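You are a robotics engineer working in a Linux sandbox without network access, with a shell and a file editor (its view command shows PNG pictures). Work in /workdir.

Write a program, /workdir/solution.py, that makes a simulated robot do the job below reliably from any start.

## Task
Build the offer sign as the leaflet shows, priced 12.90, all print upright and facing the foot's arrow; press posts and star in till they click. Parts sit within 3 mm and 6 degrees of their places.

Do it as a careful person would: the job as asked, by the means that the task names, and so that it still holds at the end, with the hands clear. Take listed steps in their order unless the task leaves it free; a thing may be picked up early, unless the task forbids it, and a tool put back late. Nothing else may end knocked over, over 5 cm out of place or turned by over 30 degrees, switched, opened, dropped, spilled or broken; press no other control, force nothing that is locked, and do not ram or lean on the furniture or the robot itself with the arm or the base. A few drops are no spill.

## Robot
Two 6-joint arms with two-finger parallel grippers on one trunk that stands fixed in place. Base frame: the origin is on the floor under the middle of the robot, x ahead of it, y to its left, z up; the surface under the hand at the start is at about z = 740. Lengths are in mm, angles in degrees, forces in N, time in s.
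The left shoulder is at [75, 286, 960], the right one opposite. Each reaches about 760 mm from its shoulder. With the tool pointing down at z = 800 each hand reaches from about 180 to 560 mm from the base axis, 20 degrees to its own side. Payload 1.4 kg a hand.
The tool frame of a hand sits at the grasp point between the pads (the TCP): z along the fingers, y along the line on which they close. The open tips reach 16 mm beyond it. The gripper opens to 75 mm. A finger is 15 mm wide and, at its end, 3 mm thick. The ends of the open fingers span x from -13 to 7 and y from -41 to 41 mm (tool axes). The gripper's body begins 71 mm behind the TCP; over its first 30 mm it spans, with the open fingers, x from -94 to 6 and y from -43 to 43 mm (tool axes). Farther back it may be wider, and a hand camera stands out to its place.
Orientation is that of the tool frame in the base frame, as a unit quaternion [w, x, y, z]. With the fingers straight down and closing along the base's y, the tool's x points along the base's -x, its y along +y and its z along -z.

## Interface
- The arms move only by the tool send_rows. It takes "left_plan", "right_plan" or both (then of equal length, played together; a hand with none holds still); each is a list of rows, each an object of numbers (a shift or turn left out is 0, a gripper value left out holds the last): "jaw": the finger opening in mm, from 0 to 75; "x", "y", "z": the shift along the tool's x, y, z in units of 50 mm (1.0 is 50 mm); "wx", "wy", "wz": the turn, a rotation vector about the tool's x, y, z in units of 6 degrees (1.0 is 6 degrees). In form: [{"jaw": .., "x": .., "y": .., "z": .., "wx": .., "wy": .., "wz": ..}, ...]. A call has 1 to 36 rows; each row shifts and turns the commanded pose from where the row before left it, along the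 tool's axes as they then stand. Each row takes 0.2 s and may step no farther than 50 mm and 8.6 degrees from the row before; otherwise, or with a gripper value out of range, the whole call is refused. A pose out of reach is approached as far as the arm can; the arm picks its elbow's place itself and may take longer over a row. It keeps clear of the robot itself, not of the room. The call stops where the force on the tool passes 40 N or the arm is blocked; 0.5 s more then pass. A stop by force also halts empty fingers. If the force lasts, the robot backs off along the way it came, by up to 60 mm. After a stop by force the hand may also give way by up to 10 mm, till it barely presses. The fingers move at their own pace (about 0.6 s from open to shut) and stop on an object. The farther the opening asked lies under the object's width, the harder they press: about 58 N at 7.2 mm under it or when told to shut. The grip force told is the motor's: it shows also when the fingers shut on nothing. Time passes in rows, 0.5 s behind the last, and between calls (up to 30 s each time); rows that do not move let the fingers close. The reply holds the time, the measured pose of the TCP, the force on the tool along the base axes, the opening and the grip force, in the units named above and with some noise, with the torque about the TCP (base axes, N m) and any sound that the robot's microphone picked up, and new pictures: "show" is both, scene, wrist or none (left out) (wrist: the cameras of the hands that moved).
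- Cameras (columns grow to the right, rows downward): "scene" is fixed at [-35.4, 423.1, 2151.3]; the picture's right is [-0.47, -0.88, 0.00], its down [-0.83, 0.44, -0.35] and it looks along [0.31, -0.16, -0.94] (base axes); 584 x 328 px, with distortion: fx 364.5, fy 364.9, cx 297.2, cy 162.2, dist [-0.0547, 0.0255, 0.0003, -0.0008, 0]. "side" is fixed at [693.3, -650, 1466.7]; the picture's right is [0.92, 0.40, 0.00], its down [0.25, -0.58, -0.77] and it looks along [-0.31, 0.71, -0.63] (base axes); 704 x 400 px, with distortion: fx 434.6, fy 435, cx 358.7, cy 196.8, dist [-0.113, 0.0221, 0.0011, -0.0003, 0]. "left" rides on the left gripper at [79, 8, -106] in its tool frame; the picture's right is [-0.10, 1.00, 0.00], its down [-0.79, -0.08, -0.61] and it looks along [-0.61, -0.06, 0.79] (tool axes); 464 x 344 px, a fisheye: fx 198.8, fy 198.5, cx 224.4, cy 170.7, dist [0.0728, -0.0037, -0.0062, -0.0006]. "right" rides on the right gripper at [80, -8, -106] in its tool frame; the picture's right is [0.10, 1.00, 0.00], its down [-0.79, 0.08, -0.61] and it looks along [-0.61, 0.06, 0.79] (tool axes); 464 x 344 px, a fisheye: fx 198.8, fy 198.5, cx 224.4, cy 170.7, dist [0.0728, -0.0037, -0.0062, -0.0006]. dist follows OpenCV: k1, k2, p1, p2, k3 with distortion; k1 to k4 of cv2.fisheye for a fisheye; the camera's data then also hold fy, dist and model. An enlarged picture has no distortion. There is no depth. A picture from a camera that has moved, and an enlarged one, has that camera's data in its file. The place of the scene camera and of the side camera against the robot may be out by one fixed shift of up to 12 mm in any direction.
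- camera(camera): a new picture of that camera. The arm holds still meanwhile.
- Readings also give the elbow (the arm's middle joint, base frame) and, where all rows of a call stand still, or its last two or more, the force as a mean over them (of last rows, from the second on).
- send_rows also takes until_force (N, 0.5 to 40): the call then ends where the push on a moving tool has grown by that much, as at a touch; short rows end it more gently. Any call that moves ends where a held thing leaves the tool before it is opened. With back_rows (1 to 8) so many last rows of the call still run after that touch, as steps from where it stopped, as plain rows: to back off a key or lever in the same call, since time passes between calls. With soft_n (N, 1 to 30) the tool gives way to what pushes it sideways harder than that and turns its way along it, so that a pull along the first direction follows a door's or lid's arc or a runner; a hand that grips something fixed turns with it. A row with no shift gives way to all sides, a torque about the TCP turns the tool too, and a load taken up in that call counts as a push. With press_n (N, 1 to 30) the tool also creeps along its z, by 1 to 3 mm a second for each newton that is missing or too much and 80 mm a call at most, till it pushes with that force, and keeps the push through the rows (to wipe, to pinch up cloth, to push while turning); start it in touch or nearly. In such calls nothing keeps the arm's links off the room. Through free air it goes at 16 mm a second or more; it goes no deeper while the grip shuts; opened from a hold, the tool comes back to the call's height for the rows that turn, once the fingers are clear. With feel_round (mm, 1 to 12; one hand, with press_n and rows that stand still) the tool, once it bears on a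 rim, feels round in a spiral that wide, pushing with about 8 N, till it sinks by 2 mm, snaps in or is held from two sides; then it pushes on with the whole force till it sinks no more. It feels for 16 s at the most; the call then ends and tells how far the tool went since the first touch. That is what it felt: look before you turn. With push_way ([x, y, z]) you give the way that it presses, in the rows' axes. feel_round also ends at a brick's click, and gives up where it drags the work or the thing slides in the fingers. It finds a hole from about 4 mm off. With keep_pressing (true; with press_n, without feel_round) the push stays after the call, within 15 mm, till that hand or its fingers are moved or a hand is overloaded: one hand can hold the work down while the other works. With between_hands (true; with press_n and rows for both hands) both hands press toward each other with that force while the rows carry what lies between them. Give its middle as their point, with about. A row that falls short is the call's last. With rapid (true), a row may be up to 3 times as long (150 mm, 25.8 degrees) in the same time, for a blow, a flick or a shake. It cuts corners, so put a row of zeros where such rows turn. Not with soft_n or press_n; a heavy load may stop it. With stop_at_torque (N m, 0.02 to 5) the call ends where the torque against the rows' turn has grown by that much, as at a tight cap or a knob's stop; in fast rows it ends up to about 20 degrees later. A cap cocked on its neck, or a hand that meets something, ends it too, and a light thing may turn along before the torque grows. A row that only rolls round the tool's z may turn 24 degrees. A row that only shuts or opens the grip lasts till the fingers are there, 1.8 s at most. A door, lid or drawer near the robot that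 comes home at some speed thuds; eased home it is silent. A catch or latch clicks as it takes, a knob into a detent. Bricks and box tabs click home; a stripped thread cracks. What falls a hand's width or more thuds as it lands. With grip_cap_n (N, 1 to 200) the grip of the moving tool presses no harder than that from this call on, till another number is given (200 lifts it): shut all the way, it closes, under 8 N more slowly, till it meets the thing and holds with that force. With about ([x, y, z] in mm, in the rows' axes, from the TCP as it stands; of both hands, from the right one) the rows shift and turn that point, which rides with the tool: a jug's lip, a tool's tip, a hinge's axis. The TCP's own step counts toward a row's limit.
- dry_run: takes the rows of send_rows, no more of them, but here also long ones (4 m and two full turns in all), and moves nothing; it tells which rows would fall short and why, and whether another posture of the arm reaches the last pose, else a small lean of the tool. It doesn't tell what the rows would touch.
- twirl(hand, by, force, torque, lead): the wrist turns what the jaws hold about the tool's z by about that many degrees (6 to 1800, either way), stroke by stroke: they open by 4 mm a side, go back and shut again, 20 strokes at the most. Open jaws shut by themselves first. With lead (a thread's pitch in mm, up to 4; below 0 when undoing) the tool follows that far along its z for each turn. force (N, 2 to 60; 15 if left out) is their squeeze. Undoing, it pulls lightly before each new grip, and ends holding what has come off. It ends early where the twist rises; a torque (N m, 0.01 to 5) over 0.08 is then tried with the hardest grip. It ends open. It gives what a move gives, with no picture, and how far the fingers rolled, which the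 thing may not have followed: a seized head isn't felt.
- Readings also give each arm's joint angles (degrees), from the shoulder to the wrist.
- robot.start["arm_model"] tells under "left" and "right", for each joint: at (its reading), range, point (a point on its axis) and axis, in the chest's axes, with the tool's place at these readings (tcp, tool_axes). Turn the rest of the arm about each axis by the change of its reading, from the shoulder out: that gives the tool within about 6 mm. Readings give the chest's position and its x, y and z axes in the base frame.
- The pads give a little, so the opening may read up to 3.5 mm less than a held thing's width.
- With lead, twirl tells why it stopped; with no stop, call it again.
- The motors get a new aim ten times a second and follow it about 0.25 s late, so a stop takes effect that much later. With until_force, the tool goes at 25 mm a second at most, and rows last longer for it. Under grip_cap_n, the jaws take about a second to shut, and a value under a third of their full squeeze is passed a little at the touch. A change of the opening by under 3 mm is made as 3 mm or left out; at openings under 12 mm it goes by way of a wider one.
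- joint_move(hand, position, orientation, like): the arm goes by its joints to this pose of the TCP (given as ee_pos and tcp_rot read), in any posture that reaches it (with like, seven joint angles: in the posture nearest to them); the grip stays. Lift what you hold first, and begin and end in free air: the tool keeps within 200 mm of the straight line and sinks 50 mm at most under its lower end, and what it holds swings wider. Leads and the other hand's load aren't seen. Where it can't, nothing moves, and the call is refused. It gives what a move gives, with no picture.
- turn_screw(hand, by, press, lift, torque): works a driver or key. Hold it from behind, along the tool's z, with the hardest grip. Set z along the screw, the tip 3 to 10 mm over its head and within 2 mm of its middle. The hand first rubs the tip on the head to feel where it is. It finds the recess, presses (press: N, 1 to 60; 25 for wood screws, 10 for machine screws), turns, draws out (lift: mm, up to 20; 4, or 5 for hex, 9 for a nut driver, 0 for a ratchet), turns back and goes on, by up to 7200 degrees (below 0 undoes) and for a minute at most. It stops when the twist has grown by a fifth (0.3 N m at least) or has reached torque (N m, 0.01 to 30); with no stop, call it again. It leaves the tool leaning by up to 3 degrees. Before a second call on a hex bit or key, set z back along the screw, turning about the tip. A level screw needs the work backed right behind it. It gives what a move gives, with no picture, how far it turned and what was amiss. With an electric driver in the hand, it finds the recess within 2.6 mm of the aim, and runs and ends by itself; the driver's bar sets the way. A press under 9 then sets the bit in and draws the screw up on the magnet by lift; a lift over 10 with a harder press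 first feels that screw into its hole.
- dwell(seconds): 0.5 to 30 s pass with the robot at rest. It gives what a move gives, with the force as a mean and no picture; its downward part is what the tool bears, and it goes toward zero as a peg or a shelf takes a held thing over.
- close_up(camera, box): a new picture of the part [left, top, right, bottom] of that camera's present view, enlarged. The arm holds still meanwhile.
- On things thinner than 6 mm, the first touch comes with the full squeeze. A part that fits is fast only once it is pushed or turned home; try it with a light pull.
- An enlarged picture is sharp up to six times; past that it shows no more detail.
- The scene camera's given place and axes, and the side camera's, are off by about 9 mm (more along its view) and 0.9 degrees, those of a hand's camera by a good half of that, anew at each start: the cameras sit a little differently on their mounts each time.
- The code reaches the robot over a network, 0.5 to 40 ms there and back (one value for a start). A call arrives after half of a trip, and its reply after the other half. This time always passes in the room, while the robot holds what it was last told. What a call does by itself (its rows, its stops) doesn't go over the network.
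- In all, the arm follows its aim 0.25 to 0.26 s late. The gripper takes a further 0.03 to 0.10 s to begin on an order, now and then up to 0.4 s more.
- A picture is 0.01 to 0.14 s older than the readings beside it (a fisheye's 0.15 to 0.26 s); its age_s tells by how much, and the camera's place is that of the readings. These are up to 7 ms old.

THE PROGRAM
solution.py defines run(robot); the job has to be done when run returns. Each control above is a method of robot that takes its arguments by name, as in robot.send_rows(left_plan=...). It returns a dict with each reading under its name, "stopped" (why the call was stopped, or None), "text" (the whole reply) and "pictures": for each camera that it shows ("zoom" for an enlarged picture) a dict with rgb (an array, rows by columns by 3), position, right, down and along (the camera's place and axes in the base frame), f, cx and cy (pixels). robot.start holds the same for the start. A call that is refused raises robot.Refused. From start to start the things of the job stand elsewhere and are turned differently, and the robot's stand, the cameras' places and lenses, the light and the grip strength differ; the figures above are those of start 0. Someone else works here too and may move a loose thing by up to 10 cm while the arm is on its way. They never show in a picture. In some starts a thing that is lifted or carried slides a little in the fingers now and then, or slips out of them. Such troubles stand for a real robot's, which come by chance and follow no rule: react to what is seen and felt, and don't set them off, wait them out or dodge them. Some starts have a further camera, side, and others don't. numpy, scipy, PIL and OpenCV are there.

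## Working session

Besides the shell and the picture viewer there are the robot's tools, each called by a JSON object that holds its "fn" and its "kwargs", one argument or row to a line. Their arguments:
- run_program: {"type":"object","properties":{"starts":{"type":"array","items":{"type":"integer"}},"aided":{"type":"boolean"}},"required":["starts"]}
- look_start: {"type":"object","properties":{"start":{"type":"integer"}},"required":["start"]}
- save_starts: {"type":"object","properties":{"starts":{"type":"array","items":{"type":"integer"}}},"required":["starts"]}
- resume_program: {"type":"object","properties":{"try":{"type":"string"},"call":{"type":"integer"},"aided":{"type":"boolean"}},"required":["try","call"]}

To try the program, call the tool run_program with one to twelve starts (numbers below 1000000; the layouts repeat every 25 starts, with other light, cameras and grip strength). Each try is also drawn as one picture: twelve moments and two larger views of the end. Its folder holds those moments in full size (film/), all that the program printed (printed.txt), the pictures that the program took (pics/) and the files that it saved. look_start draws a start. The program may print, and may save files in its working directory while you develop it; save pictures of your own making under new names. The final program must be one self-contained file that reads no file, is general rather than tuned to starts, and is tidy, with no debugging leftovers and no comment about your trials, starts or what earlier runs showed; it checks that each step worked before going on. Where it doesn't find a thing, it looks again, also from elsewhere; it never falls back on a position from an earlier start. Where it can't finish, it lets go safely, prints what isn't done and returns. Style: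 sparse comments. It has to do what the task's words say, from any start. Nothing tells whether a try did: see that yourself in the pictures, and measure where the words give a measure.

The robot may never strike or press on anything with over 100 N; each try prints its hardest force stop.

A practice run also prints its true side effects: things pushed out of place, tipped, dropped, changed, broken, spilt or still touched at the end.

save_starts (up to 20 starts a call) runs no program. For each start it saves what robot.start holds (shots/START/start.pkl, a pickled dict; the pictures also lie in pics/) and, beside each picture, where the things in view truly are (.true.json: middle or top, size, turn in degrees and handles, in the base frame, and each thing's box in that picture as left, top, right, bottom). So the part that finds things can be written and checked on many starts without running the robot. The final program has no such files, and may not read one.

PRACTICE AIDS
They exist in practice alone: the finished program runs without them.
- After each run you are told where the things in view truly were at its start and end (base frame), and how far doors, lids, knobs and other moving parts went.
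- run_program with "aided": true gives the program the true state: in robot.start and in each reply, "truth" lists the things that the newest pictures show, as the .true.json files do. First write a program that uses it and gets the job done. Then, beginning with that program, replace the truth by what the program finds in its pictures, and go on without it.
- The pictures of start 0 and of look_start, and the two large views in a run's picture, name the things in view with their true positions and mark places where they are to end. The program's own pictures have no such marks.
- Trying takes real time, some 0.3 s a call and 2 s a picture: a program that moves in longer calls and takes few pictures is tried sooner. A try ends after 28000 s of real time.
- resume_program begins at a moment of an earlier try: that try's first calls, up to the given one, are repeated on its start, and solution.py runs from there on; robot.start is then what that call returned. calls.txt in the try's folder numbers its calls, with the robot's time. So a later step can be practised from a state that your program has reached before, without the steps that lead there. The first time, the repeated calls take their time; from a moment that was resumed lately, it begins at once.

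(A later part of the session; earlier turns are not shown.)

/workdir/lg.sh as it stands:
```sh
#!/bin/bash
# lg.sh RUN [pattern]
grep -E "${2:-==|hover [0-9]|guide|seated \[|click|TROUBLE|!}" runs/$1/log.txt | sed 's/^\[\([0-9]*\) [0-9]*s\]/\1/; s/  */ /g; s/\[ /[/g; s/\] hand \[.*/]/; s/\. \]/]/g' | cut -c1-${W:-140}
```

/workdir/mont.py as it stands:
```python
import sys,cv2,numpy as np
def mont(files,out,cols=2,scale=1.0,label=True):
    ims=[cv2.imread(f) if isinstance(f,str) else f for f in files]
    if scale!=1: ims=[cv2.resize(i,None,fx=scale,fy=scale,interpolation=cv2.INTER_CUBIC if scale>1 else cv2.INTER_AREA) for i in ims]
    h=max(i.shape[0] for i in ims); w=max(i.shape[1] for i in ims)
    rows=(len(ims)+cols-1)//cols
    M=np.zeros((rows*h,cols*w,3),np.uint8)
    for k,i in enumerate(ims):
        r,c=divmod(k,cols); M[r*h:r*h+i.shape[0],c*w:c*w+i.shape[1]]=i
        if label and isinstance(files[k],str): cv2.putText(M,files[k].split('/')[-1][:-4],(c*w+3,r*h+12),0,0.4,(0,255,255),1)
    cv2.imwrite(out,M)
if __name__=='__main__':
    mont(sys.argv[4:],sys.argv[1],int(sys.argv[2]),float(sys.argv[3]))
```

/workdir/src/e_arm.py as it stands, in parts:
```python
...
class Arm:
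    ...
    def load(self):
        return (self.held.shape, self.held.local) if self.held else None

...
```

```bash
cd /workdir; python3 mont.py v/m.png 2 1 runs/035_start3/o_11[2345]_*.jpg; cat src/b_shapes.py | sed -n '/^POST_TOP\|^SOCKET\|^POCKETS/,$p'
```

```text
SOCKET_X, SOCKET_TOP, SOCKET_FLOOR = 106.0, 34.0, 12.0
POST_TOP, PIN_TOP = 185.0, 197.0
POCKETS = (-66.4, -24.1, 24.1, 66.4)
STAR_MIDDLE = 47.0


def foot_shape():
    s = Shape().box(-129.6, 129.6, -44.8, 44.8, 0, 11.4, 'dark')
    for x in (-SOCKET_X, SOCKET_X):
        s.box(x - 17.9, x + 17.9, -14.95, 14.95, 12, SOCKET_TOP, 'dark').rect(x - 12.35, x + 12.35, -9.4, 9.4, SOCKET_TOP)
    s.spot('dark', span(120, 8), (-35, 0, 35), [10]).spot('yellow', (-7, 7), (-25, -30), [10]).rim(142, 57, 10)
    arrow = [(0, -42.7), (26, -19.7), (-26, -19.7)]
    return s.solid([(x, y, z) for x, y in arrow for z in (11, 11.6)], 'yellow').line(*[(x, y, 11.6) for x, y in arrow], closed=True)


def post_shape():
    s = Shape().block(-5.8, 5.8, -3, 3, 0, POST_TOP).block(-12, 12, -9, 9, 0, 22).rect(-12, 12, -9, 9, 0).rect(-12, 12, -9, 9, 22)
    for y in (-1, 1):
        s.block(-12, 12, 3 * y, 9 * y, 0, POST_TOP).rect(-12, 12, 4.55 * y, 9 * y, POST_TOP)
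        for x in (-12, 12):
            s.line((x, 9 * y, 0), (x, 9 * y, POST_TOP)).line((x, 3 * y, 22), (x, 3 * y, POST_TOP - 10))
    return s.block(-3.5, 3.5, -3.5, 3.5, POST_TOP, PIN_TOP - 1).spot('white', [0], (-6, 6), [182])


def cassette_shape():
    s = Shape().box(-92, 92, -9, 9, 0, 24, 'dark').box(-4.2, 4.2, -4, 4, 24, 38, 'dark', bottom=False)
    for x in (-1, 1):
        s.box(87.4 * x, 99.5 * x, -2.5, 2.5, 0, 76, 'dark')
    for x in POCKETS:
        s.rect(x - 19.65, x + 19.65, -3, 3, 24)
    return s.spot('dark', span(90, 10), [0], [20]).spot('dark', (-93, 93), [0], (40, 50, 70)).rim(114, 23, 10)


def rail_shape():
    s = Shape().box(-120, 120, -11, 11, 0, 18, 'dark').rect(-15.5, 15.5, -3.1, 3.1, 18)
    s.spot('dark', span(114, 12), (-5, 5), [10]).rim(132, 22, 10)
    return s.ring(SOCKET_X, 0, 18, 4.7).ring(-SOCKET_X, 0, 18, 4.7)


def star_shape():
    def point(k):
        r = 26 if k % 2 else 34
        return r * np.sin(k * np.pi / 12), STAR_MIDDLE + r * np.cos(k * np.pi / 12)

    s = Shape().block(-15, 15, -2.5, 2.5, 0, STAR_MIDDLE, 'orange').bound(-32, 32, -2.5, 2.5, 20, 80)
    for corners in [range(1, 24, 2)] + [(k - 1, k, k + 1) for k in range(0, 24, 2)]:
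        s.solid([(x, y, z) for x, z in map(point, corners) for y in (-2.5, 2.5)], 'orange')
    outline = [point(k) for k in range(-10, 11)] + [(15, 17), (15, 0), (-15, 0), (-15, 17)]
    for y in (-2.5, 2.5):
        s.line(*[(x, y, z) for x, z in outline[:-4]]).line(*[(x, y, z) for x, z in outline[-4:]])
    return s.spot('orange', (-20, 0, 20), [0], (32, 62))


def plate_shape(length, height, colour):
    s = Shape().box(-length / 2, length / 2, -2.5, 2.5, 0, height, colour)
    return s if colour == 'white' else s.spot(colour, span(length / 2 - 8, 2 + length // 30), [0], [height - 10])


def block_shape(length, width, height):
    s = Shape().box(-length / 2, length / 2, -width / 2, width / 2, 0, height, 'wood')
    s.spot('wood', span(length / 2 - 8, 7), span(width / 2 - 8, 4), [height])
    return s.rim(length / 2 + 14, width / 2 + 14, 10)


def leaflet_shape():
    face = [(-210, 0, 0), (210, 0, 0), (210, 148, 257), (-210, 148, 257)]
    s = Shape().solid(face + [(x, y + 1, z) for x, y, z in face], 'white').line(*face, closed=True)
    for z in range(0, 257, 32):
        s.bound(-210, 210, 0.577 * z, 260, 0, min(z + 32, 257))
    for z in (10, 100, 180, 240):
        s.spot('white', (-200, 200) if z > 10 else span(200, 8), [0.577 * z], [z])
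    s.spot('dark', (60, 100, 150, 180), [23], [40]).spot('table', span(200, 9), [-15], [0])
    return s.spot('table', (-225, 225), (0, 30), [0])


def finger_shape(side):
    """In the tool's axes, with the pad at y = 0."""
    def points(*P):
        return [(x, y * side, z) for x, y, z in P]

    a, b, c, d = (5, 0, 16), (5, 2.8, 16), (-7.3, 0, 16), (-7.3, 2.8, 16)
    kink, outer, inner, bend = (5, 7.3, -10.1), (5.5, 23.6, -50), (5, 3.2, -50), (5, 0, -10.1)
    heel, fin = (-25.9, 0, -10.1), (-45.4, 2.2, -25)
    s = Shape().solid(points(a, b, c, d, kink, bend, heel, (-25.9, 6.3, -10.1)), 'dark')
    s.solid(points(kink, bend, heel, (-25.9, 6.3, -10.1), fin, outer, inner, (-45.4, 4.2, -50), (-45.4, 21.6, -50)), 'dark')
    return s.line(*points(outer, kink, b, a, bend)).line(*points(a, c, heel, fin)).line(*points(b, d, c))


FOOT, POST, CASSETTE, RAIL, STAR = foot_shape(), post_shape(), cassette_shape(), rail_shape(), star_shape()
NAME, HEADER, TILE = plate_shape(199, 42, 'white'), plate_shape(199, 42, 'red'), plate_shape(38, 64, 'yellow')
POST_BLOCK, SLAT_BLOCK, TILE_BLOCK = block_shape(150, 70, 34), block_shape(230, 150, 20), block_shape(210, 105, 22)
LEAFLET = leaflet_shape()
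FINGERS = finger_shape(1), finger_shape(-1)
PALM = Shape().block(-60, 16, -62, 62, -95, -52, 'dark').block(-75, 0, -38, 38, -180, -95, 'dark')
```

View /workdir/v/m.png

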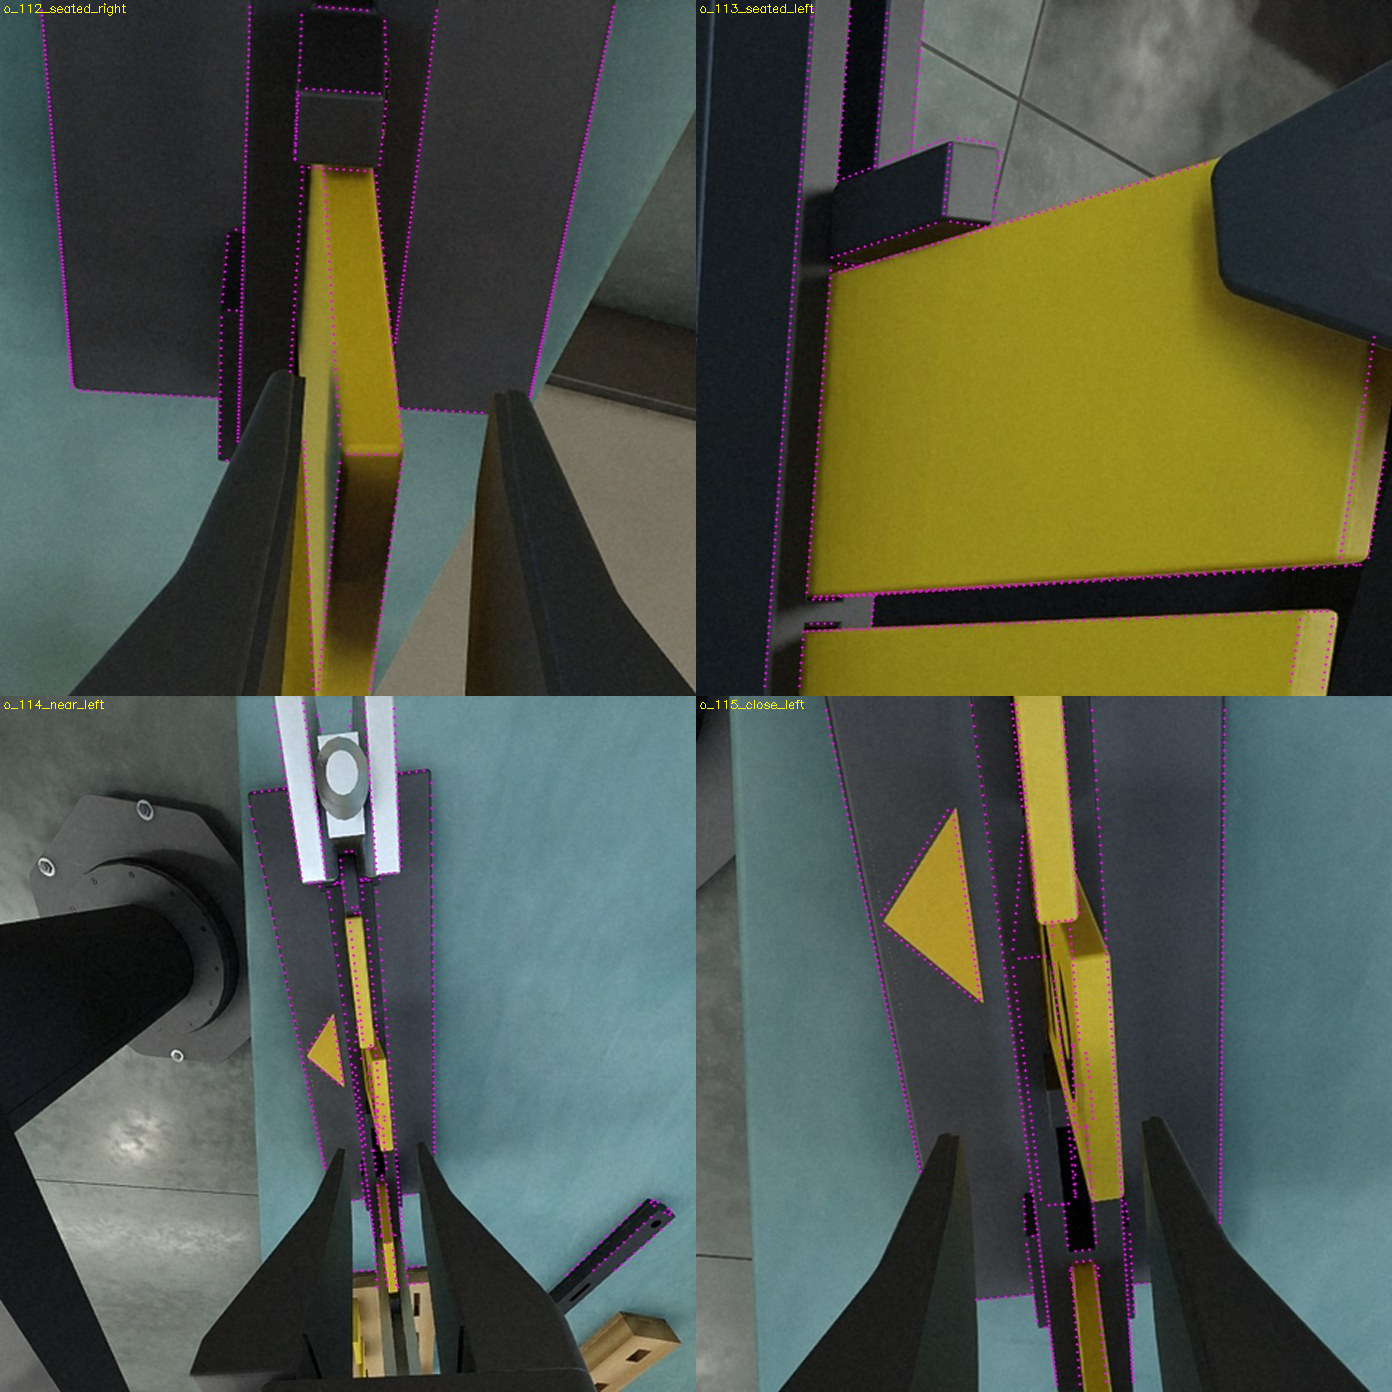

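```bash
cd /workdir; sed -n 474,490p runs/035_start3/calls.txt; python3 mont.py v/m.png 4 0.55 $(ls runs/035_start3/o_*seated* | tail -8); ls runs/035_start3/pics | tail -4; python3 - <<'E'
import json,glob
for f in sorted(glob.glob('/workdir/runs/035_start3/pics/*_zoom.json'))[-60:-40]:
    d=json.load(open(f)); print(f[-13:], {k:d[k] for k in d if k in('camera','position','age_s','time_s')})
E
```

```text
474 824.6 s close_up
475 824.7 s close_up
476 827.3 s send_rows
477 829.6 s send_rows
478 832.0 s send_rows
479 833.9 s send_rows
480 835.0 s send_rows
481 835.9 s send_rows
482 837.3 s send_rows
483 839.8 s send_rows
484 839.8 s close_up
485 839.9 s close_up
486 841.6 s joint_move
487 849.5 s send_rows
488 851.8 s send_rows
489 852.5 s joint_move
490 859.8 s send_rows
618_zoom.json
618_zoom.png
620_zoom.json
620_zoom.png
385_zoom.json {'position': [500.8, 180.8, 987.9], 'age_s': 0.192}
393_zoom.json {'position': [367.2, 26.1, 989.4], 'age_s': 0.235}
394_zoom.json {'position': [501.0, 180.4, 987.9], 'age_s': 0.179}
402_zoom.json {'position': [367.5, 26.4, 977.4], 'age_s': 0.22}
403_zoom.json {'position': [501.1, 180.3, 987.9], 'age_s': 0.174}
411_zoom.json {'position': [366.9, 24.6, 977.0], 'age_s': 0.238}
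412_zoom.json {'position': [501.4, 180.1, 987.9], 'age_s': 0.182}
421_zoom.json {'position': [391.0, 25.8, 973.8], 'age_s': 0.225}
422_zoom.json {'position': [501.7, 179.9, 987.8], 'age_s': 0.169}
428_zoom.json {'position': [483.0, -267.8, 940.7], 'age_s': 0.212}
430_zoom.json {'position': [480.9, -267.2, 925.1], 'age_s': 0.213}
436_zoom.json {'position': [480.6, -264.7, 944.1], 'age_s': 0.209}
441_zoom.json {'position': [384.9, -76.4, 1047.2], 'age_s': 0.227}
442_zoom.json {'position': [511.9, 150.0, 968.3], 'age_s': 0.171}
449_zoom.json {'position': [388.8, -81.6, 1003.4], 'age_s': 0.226}
450_zoom.json {'position': [511.9, 149.7, 968.1], 'age_s': 0.17}
458_zoom.json {'position': [388.6, -82.6, 989.2], 'age_s': 0.231}
459_zoom.json {'position': [512.0, 149.6, 968.0], 'age_s': 0.185}
467_zoom.json {'position': [388.1, -82.7, 991.0], 'age_s': 0.232}
468_zoom.json {'position': [511.9, 149.5, 967.7], 'age_s': 0.176}
```

View /workdir/v/m.png

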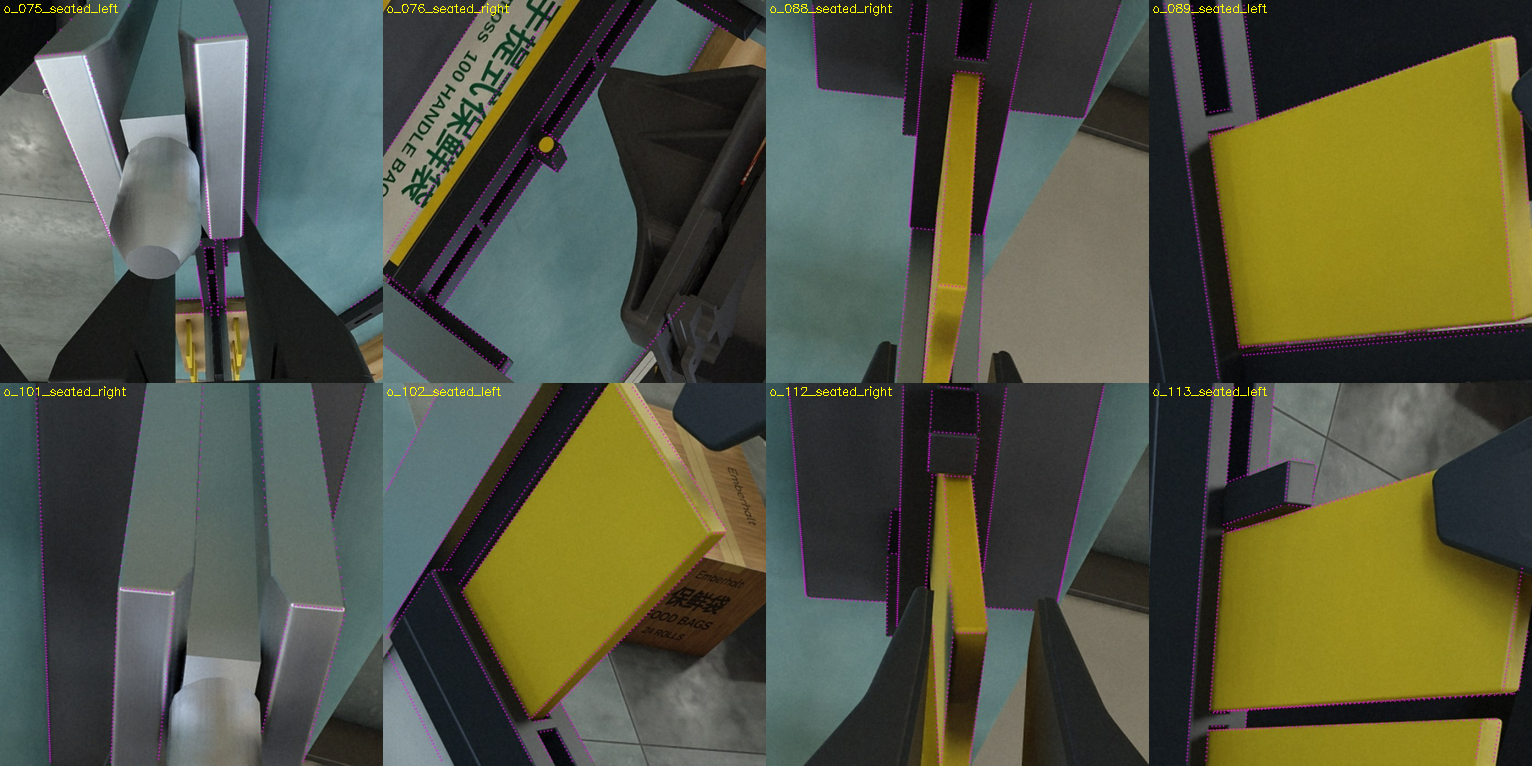

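```bash
cd /workdir; python3 mont.py v/m.png 4 0.55 runs/035_start3/o_10[5-9]_* runs/035_start3/o_11[01]_* ; python3 - <<'E'
import json,glob
for f in sorted(glob.glob('/workdir/runs/035_start3/pics/*_zoom.json'))[-44:-34]:
    d=json.load(open(f)); print(f[-13:], {k:d[k] for k in d if k in('camera','position','age_s','along')})
E
grep -c . runs/035_start3/calls.txt; grep -n "close_up" runs/035_start3/calls.txt | awk -F: '$1>430 && $1<496' | tr '\n' ' '
```

```text
458_zoom.json {'position': [388.6, -82.6, 989.2], 'along': [-0.0704, 0.8052, -0.5888], 'age_s': 0.231}
459_zoom.json {'position': [512.0, 149.6, 968.0], 'along': [-0.2887, -0.2902, -0.9124], 'age_s': 0.185}
467_zoom.json {'position': [388.1, -82.7, 991.0], 'along': [-0.0674, 0.8101, -0.5823], 'age_s': 0.232}
468_zoom.json {'position': [511.9, 149.5, 967.7], 'along': [-0.2894, -0.29, -0.9122], 'age_s': 0.176}
477_zoom.json {'position': [412.6, -71.7, 1000.9], 'along': [-0.184, 0.7513, -0.6337], 'age_s': 0.233}
478_zoom.json {'position': [511.8, 149.3, 967.3], 'along': [-0.2907, -0.2903, -0.9117], 'age_s': 0.177}
484_zoom.json {'position': [497.8, -349.9, 942.7], 'along': [-0.156, 0.7516, -0.641], 'age_s': 0.237}
486_zoom.json {'position': [497.4, -351.1, 924.1], 'along': [-0.152, 0.7505, -0.6431], 'age_s': 0.219}
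492_zoom.json {'position': [497.3, -350.2, 945.2], 'along': [-0.1587, 0.7502, -0.6419], 'age_s': 0.228}
497_zoom.json {'position': [372.1, -15.4, 1041.5], 'along': [-0.0876, 0.8201, -0.5654], 'age_s': 0.225}
569
431:431 765.4 s close_up 432:432 765.4 s close_up 437:437 780.3 s close_up 439:439 782.1 s close_up 445:445 790.3 s close_up 450:450 804.1 s close_up 451:451 804.1 s close_up 465:465 818.0 s close_up 466:466 818.0 s close_up 474:474 824.6 s close_up 475:475 824.7 s close_up 484:484 839.8 s close_up 485:485 839.9 s close_up 491:491 859.8 s close_up 493:493 861.7 s close_up 
```

View /workdir/v/m.png

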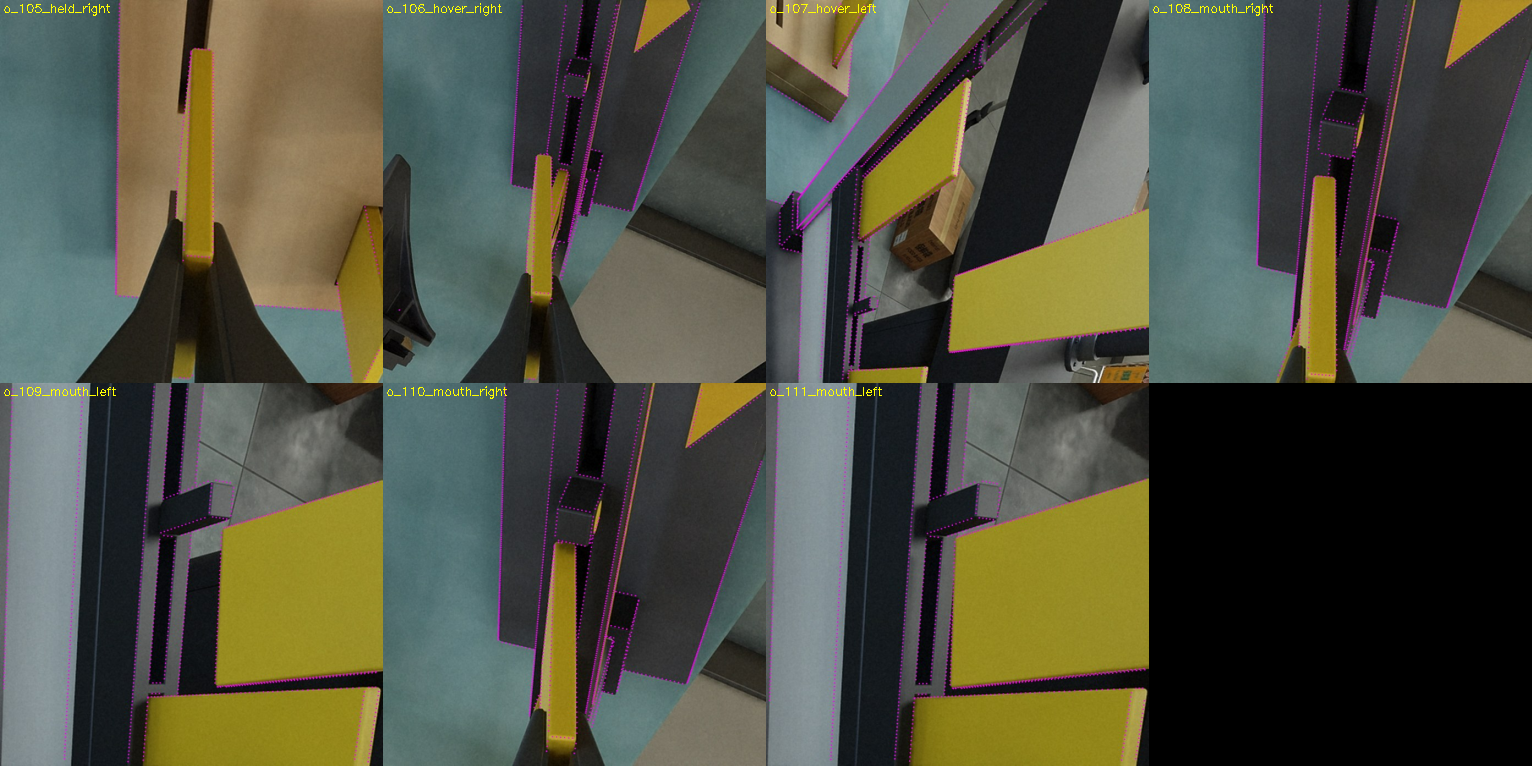

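```bash
cd /workdir; python3 - <<'E'
import json,glob
for f in sorted(glob.glob('/workdir/runs/035_start3/pics/*_zoom.json'))[-35:-24]:
    d=json.load(open(f)); print(f[-13:], {k:d[k] for k in d if k in('camera','position','age_s','along')})
E
W=190 ./lg.sh 035_start4 '==|foot goal|rail to|stroke|drag|in hand|seated \[|press|TROUBLE|!|stock \[' | grep -v "\['stops so far: .'\]" | grep -v "in hand" | cut -c1-130 | head -70;  W=190 ./lg.sh 035_start5 '==|foot goal|rail to|stroke|drag|seated \[|TROUBLE|!|stock \[| at \[.*\] \[' | cut -c1-130 | head -40
```

```text
497_zoom.json {'position': [372.1, -15.4, 1041.5], 'along': [-0.0876, 0.8201, -0.5654], 'age_s': 0.225}
498_zoom.json {'position': [502.2, 165.1, 963.7], 'along': [-0.335, 0.1052, -0.9363], 'age_s': 0.192}
512_zoom.json {'position': [368.3, -9.1, 1002.3], 'along': [-0.073, 0.8165, -0.5727], 'age_s': 0.215}
513_zoom.json {'position': [502.6, 164.6, 963.8], 'along': [-0.3339, 0.1051, -0.9367], 'age_s': 0.183}
522_zoom.json {'position': [369.0, -10.1, 993.2], 'along': [-0.0697, 0.8191, -0.5694], 'age_s': 0.227}
523_zoom.json {'position': [502.5, 164.4, 964.1], 'along': [-0.3338, 0.105, -0.9368], 'age_s': 0.171}
532_zoom.json {'position': [394.9, -0.6, 985.3], 'along': [-0.2027, 0.7392, -0.6423], 'age_s': 0.218}
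533_zoom.json {'position': [502.7, 164.0, 964.0], 'along': [-0.3334, 0.1046, -0.937], 'age_s': 0.195}
539_zoom.json {'position': [349.0, 172.3, 1033.8], 'along': [0.1701, -0.6212, -0.765], 'age_s': 0.197}
541_zoom.json {'position': [346.6, 171.9, 1016.5], 'along': [0.1561, -0.6259, -0.7641], 'age_s': 0.178}
551_zoom.json {'position': [550.4, 474.4, 1816.3], 'along': [-0.1044, -0.3446, -0.9329], 'age_s': 0.028}
45 foot goal [347.5 102.5 -100]
45 rail to [420. -400. 180.] right 21.514184113190407
68 stroke left 40 40 foot w1.09
86 drag [374.5 105.2 -111.5] [347.5 102.5 -100] tilt 2.0 z 741.9 [1.5 -2.1 0.1]
90 drag [367. 103.1 -108] [347.5 102.5 -100] tilt 1.7 z 740.2 [2.7 -3.6 1.5]
94 drag [360.4 102.9 -106] [347.5 102.5 -100] tilt 1.0 z 740.6 [-1.6 0.3 0.4]
100 foot goal [347.5 102.5 -100]
100 stroke left 4 4 foot w1.09
111 drag [344.9 100.1 -100.9] [347.5 102.5 -100] tilt 0.4 z 739.6 [-4.4 2.3 0.3]
117 foot goal None
117 == post right m24 x0 z145 yaw90 p30 r0 s0 [1. 1.]
156 press 8 [0. 2.1 1.6 1.6 -2.1 0] 0
157 press 13 [0. 3.5 2.6 2.6 -3.5 -0] 0
158 press 17 [0. 4.5 3.4 3.6 -4.4 -0.1] 0
159 ! send_rows None ['heard: snap']
159 press 20 [0. 5.3 4. 4.2 -5.2 -0.1] 1
165 seated [-0. 0. -0. -0. 0. -0.]
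165 == post right m22 x0 z95 yaw-0 p58 r0 s0 [1. 1.]
208 press 8 [0. 3.2 2.2 7.9 1.4 -0] 1
209 ! send_rows stopped in row 4 (right hand): the arm was blocked; the commanded pose is now the measured one ['stops so far: 1',
209 TROUBLE the right arm was stopped: stopped in row 4 (right hand): the arm was blocked; the commanded pose is now the measured 
232 == post left m25 x0 z145 yaw-0 p0 r0 s0 [-1. -1.]
233 TROUBLE the left arm found no free way
240 == post left m25 x0 z145 yaw-0 p0 r0 s0 [-1. -1.]
252 press 8 [0. 1.8 1.4 -0. -1.9 0] 1
253 press 13 [0. 2.9 2.2 -0.1 -3. 0] 1
254 press 17 [0. 3.7 2.9 -0. -4. 0] 1
255 ! send_rows None ['heard: snap', 'stops so far: 1']
255 press 20 [0. 4.4 3.5 0. -4.7 0] 2
261 seated [0. 0. -0. 0. 0. 0.]
261 == name slat left m16 x40 z32 yaw180 p10 r0 s30 [-1. 0.]
300 seated [0. -0. 0.7 -0.1 -0. 0.1]
300 == price cassette left m19 x30 z14 yaw180 p10 r0 s9 [-1. 0.]
349 seated [-0.4 0. -1.8 -0. -0.4 0.3]
349 == tile right m20 x7 z58 yaw180 p25 r0 s0 [-1. -1.]
407 seated [-0.8 -0.6 2.1 -0.9 -0.1 0.7]
407 == tile left m27 x7 z58 yaw-0 p12 r0 s0 [-1. -1.]
428 seated [-0.8 0. 1.6 -0.6 -0.5 0.5]
428 == tile right m23 x-7 z59 yaw180 p12 r0 s0 [1. -1.]
488 seated [1.6 -0.2 1.6 -0.9 0.4 0.5]
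488 == tile right m25 x7 z59 yaw180 p12 r0 s0 [1. -1.]
544 seated [0. -0.2 2.6 -0.8 0.2 0.1]
544 == tile left m26 x7 z58 yaw-0 p0 r0 s0 [1. 1.]
566 seated [-0.3 -0.3 2.8 -0.9 -0.2 0.3]
566 == tile left m26 x7 z58 yaw-0 p0 r0 s0 [1. 1.]
590 seated [0.5 0. 1.4 -0.8 0.1 0.3]
590 == tile right m25 x0 z58 yaw180 p20 r0 s0 [-1. -1.]
650 seated [-0.3 0.2 3.1 -0.1 0.1 0.3]
650 == tile right m26 x0 z59 yaw180 p12 r0 s0 [-1. -1.]
669 seated [0.8 0.3 2.1 2.6 0.1 0.1]
669 == tile right m26 x0 z59 yaw180 p12 r0 s0 [-1. -1.]
689 seated [0.2 0.2 2.1 -0.5 -0.1 0.5]
689 TROUBLE the tile does not go home
702 == tile right m26 x0 z59 yaw180 p12 r0 s0 [-1. -1.]
722 seated [0.4 0.3 2.1 -0.5 -0.1 -0]
722 == tile right m26 x0 z59 yaw180 p12 r0 s0 [-1. -1.]
743 seated [0.1 0.3 2. 1.8 -0.1 0.2]
743 == tile right m26 x0 z59 yaw180 p12 r0 s0 [-1. -1.]
762 seated [0.1 0.2 1.8 1.3 0.1 0.2]
762 == header slat left m24 x40 z32 yaw-0 p30 r0 s0 [-1. 0.]
802 seated [-0. 1.1 0.1 -0.8 0.4 -0.1]
802 == top rail right m23 x0 z12 yaw180 p30 r0 s0 [0. 0.]
808 TROUBLE the top rail is not where it was
817 stock [('top rail', False, array([46.4, -43.8, -179.8]))]
817 == top rail right m23 x0 z12 yaw-0 p30 r0 s0 [0. 0.]
848 seated [-0.3 -0.7 0.5 -0.2 0.1 -0.1]
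848 == star left m24 x0 z52 yaw180 p30 r0 s0 [-1. -1.]
882 press 8 [0. 1.8 1.5 0.3 -5.8 0] 2
883 press 13 [0. 2.9 2.4 0.6 -9.4 0] 2
884 press 17 [0. 3.8 3.1 0.7 -12.3 0] 2
45 foot goal [330. 85. -10.]
45 stroke left 17 17 foot w1.09
57 drag [333.8 103.3 -4.2] [330. 85. -10.] tilt 1.9 z 739.4 [0.3 1. 0.8]
61 drag [332.5 92.7 -4.8] [330. 85. -10.] tilt 0.6 z 738.8 [-1.6 1.3 0.9]
65 drag [332. 90.9 -6] [330. 85. -10.] tilt 0.4 z 739.2 [-0.9 1.3 -0.3]
71 foot at [333.3 91.7 -5.4] [346.0, 93.0, 757.0]
71 foot goal None
71 == post right m22 x0 z95 yaw90 p58 r0 s0 [-1. 1.]
112 seated [-0.1 -0.4 0.2 -0.1 0.4 1]
112 == post left m24 x0 z145 yaw-90 p15 r0 s0 [-1. -1.]
132 ! send_rows None ['heard: snap']
138 seated [0. 0. -0. -0. 0. 0.]
138 == post right m22 x0 z120 yaw90 p45 r0 s0 [-1. 1.]
176 ! send_rows None ["right hand out of reach, approached as far as the arm can: row 2 (row 2: the arm would meet the robot's bod
183 seated [0.2 0.1 0.8 -0. 0.3 0.4]
183 == post left m25 x0 z145 yaw-0 p0 r0 s0 [-1. -1.]
202 ! send_rows None ['heard: snap']
208 seated [0. 0. -0. -0.1 0. 0]
208 == name slat left m16 x-40 z32 yaw-0 p0 r0 s36 [-1. 0.]
243 seated [0. 0.4 1. 0.8 0.3 0.2]
243 == price cassette left m18 x-25 z14 yaw-0 p15 r0 s24 [-1. 0.]
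278 seated [0.5 0.1 -2.1 -0.4 0.1 -0.2]
278 foot goal None
278 TROUBLE no hand can bring the price cassette to its seat
289 foot goal None
289 TROUBLE no hand can bring the price cassette to its seat
296 foot goal None
296 TROUBLE no hand can bring the price cassette to its seat
303 foot goal None
303 TROUBLE no hand can bring the price cassette to its seat
310 foot goal None
310 TROUBLE no hand can bring the price cassette to its seat
317 foot goal None
317 TROUBLE no hand can bring the price cassette to its seat
```

```bash
cd /workdir; W=100 ./lg.sh 035_start4 'press|seated \[|!' | grep -v "\['stops so far: .'\]" | tail -7; ls runs/035_start5/o_*seated* runs/035_start4/o_*seated* | tr '\n' ' ' | sed 's/runs\/035_//g'; python3 mont.py v/m.png 2 1.15 $(ls runs/035_start5/o_*seated* | tail -1) runs/035_start3/o_076*
```

```text
884 press 17 [0. 3.8 3.1 0.7 -12.3 0] 2
890 seated [-0.2 0.2 1.7 -0.3 0.1 0]
909 press 8 [0. 2.7 1.9 3.8 0.9 0] 2
910 press 13 [0. 4.4 3.1 6.2 1.5 0] 2
911 ! send_rows None ['heard: snap', 'stops so far: 1']
911 press 17 [0. 5.7 4. 8.1 2. 0] 3
917 seated [-0. 0. 0. -0. -0. -0.]
start4/o_038_seated_right.jpg start4/o_039_seated_left.jpg start4/o_057_seated_left.jpg start4/o_058_seated_right.jpg start4/o_066_seated_left.jpg start4/o_067_seated_right.jpg start4/o_079_seated_left.jpg start4/o_080_seated_right.jpg start4/o_092_seated_right.jpg start4/o_093_seated_left.jpg start4/o_096_seated_left.jpg start4/o_097_seated_right.jpg start4/o_109_seated_right.jpg start4/o_110_seated_left.jpg start4/o_122_seated_right.jpg start4/o_123_seated_left.jpg start4/o_126_seated_left.jpg start4/o_127_seated_right.jpg start4/o_130_seated_left.jpg start4/o_131_seated_right.jpg start4/o_143_seated_right.jpg start4/o_144_seated_left.jpg start4/o_147_seated_right.jpg start4/o_148_seated_left.jpg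 start4/o_151_seated_right.jpg start4/o_152_seated_left.jpg start4/o_158_seated_right.jpg start4/o_159_seated_left.jpg start4/o_162_seated_right.jpg start4/o_163_seated_left.jpg start4/o_166_seated_right.jpg start4/o_167_seated_left.jpg start4/o_175_seated_left.jpg start4/o_176_seated_right.jpg start4/o_192_seated_right.jpg start4/o_193_seated_left.jpg start4/o_201_seated_left.jpg start4/o_202_seated_right.jpg start4/o_205_seated_right.jpg start4/o_206_seated_left.jpg start5/o_028_seated_right.jpg start5/o_029_seated_left.jpg start5/o_032_seated_left.jpg start5/o_033_seated_right.jpg start5/o_041_seated_right.jpg start5/o_042_seated_left.jpg start5/o_045_seated_left.jpg start5/o_046_seated_right.jpg start5/o_054_seated_left.jpg start5/o_055_seated_right.jpg start5/o_063_seated_left.jpg start5/o_064_seated_right.jpg 
```

View /workdir/v/m.png

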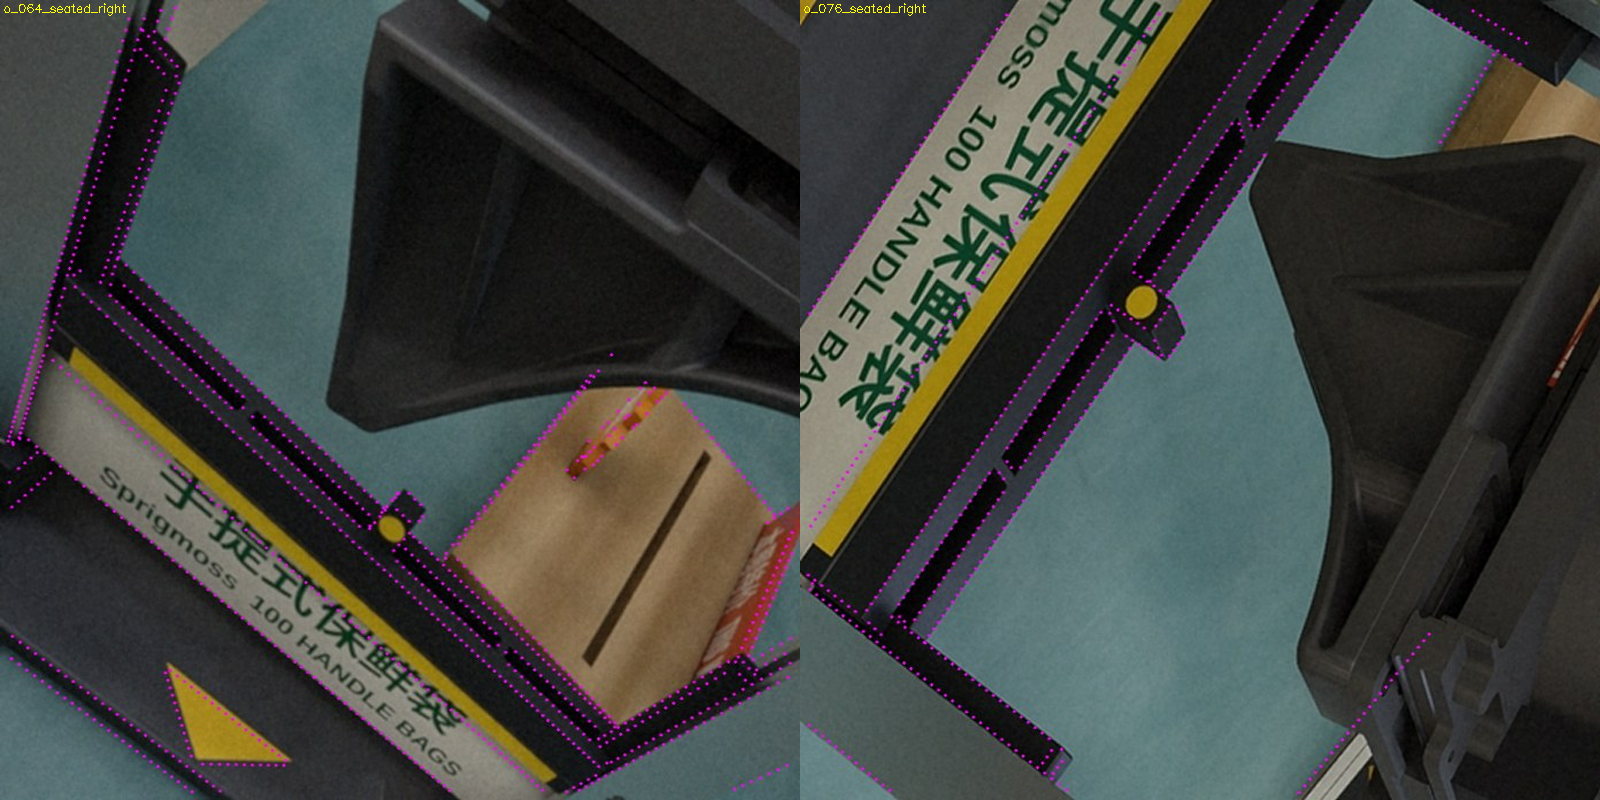

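```bash
cd /workdir; cat ed.py; sed -n '1,/^SOCKET_X/p' src/b_shapes.py | head -80
```

```text
def sub(p,*pairs):
    p='/workdir/'+p; s=open(p).read()
    for a,b in zip(pairs[::2],pairs[1::2]):
        assert s.count(a)==1,(p,a,s.count(a)); s=s.replace(a,b)
    open(p,'w').write(s)
def between(p,a,b,new):
    p='/workdir/'+p; s=open(p).read(); assert s.count(a)==1,(p,a,s.count(a)); i=s.index(a); k=s.index(b,i+1) if b else len(s)
    open(p,'w').write(s[:i]+new+s[k:])
# ---------------------------------------------------------------- shapes: origin under the middle, print toward -y

def span(half, count):
    return np.linspace(-half, half, count)


class Shape:
    """Convex solids with their colours, edges to fit, boxes to keep clear of, and coloured spots to search for."""

    def __init__(self):
        self.planes, self.corners, self.colours, self.edges, self.boxes, self.spots = [], [], [], [], [], []

    def solid(self, points, colour=None):
        points = np.array(points, float)
        planes = np.unique(ConvexHull(points).equations.round(5), axis=0)
        self.planes.append(planes)
        self.corners.append(points)
        self.colours.append(colour)
        return self

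    def line(self, *points, closed=False):
        points = list(points) + list(points[:1]) * closed
        self.edges += [np.array(pair, float) for pair in zip(points, points[1:])]
        return self

    def rect(self, x0, x1, y0, y1, z):
        return self.line((x0, y0, z), (x1, y0, z), (x1, y1, z), (x0, y1, z), closed=True)

    def ring(self, x, y, z, r):
        return self.line(*[(x + r * np.cos(a), y + r * np.sin(a), z) for a in np.arange(16) * np.pi / 8], closed=True)

    def bound(self, *limits):
        limits = np.reshape(limits, (3, 2))
        self.boxes.append((limits.mean(1), np.ptp(limits, axis=1) / 2))
        return self

    def spot(self, colour, xs, ys, zs):
        self.spots += [(colour, p) for p in itertools.product(xs, ys, zs)]
        return self

    def rim(self, x, y, z):
        self.spot('table', span(x - 10, int(x / 16)), (-y, y), [z])
        return self.spot('table', (-x, x), span(y - 14, 2 + int(y / 20)), [z])

    def block(self, x0, x1, y0, y1, z0, z1, colour=None):
        return self.bound(x0, x1, y0, y1, z0, z1).solid(list(itertools.product((x0, x1), (y0, y1), (z0, z1))), colour)

    def box(self, x0, x1, y0, y1, z0, z1, colour=None, bottom=True):
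        self.block(x0, x1, y0, y1, z0, z1, colour).rect(x0, x1, y0, y1, z1)
        if bottom:
            self.rect(x0, x1, y0, y1, z0)
        for x, y in itertools.product((x0, x1), (y0, y1)):
            self.line((x, y, z0), (x, y, z1))
        return self


class Frame:
    """A pose relative to a parent."""

    def __init__(self, name, local, shape=None, parent=None):
        self.name, self.local, self.shape, self.parent = name, local, shape, parent

    @property
    def pose(self):
        return self.local if self.parent is None else self.parent.pose @ self.local

    def chain(self):
        return [self] + (self.parent.chain() if self.parent else [])

    def attach(self, parent):
        self.local = self.pose if parent is None else inv(parent.pose) @ self.pose
        self.parent = parent


SOCKET_X, SOCKET_TOP, SOCKET_FLOOR = 106.0, 34.0, 12.0
```

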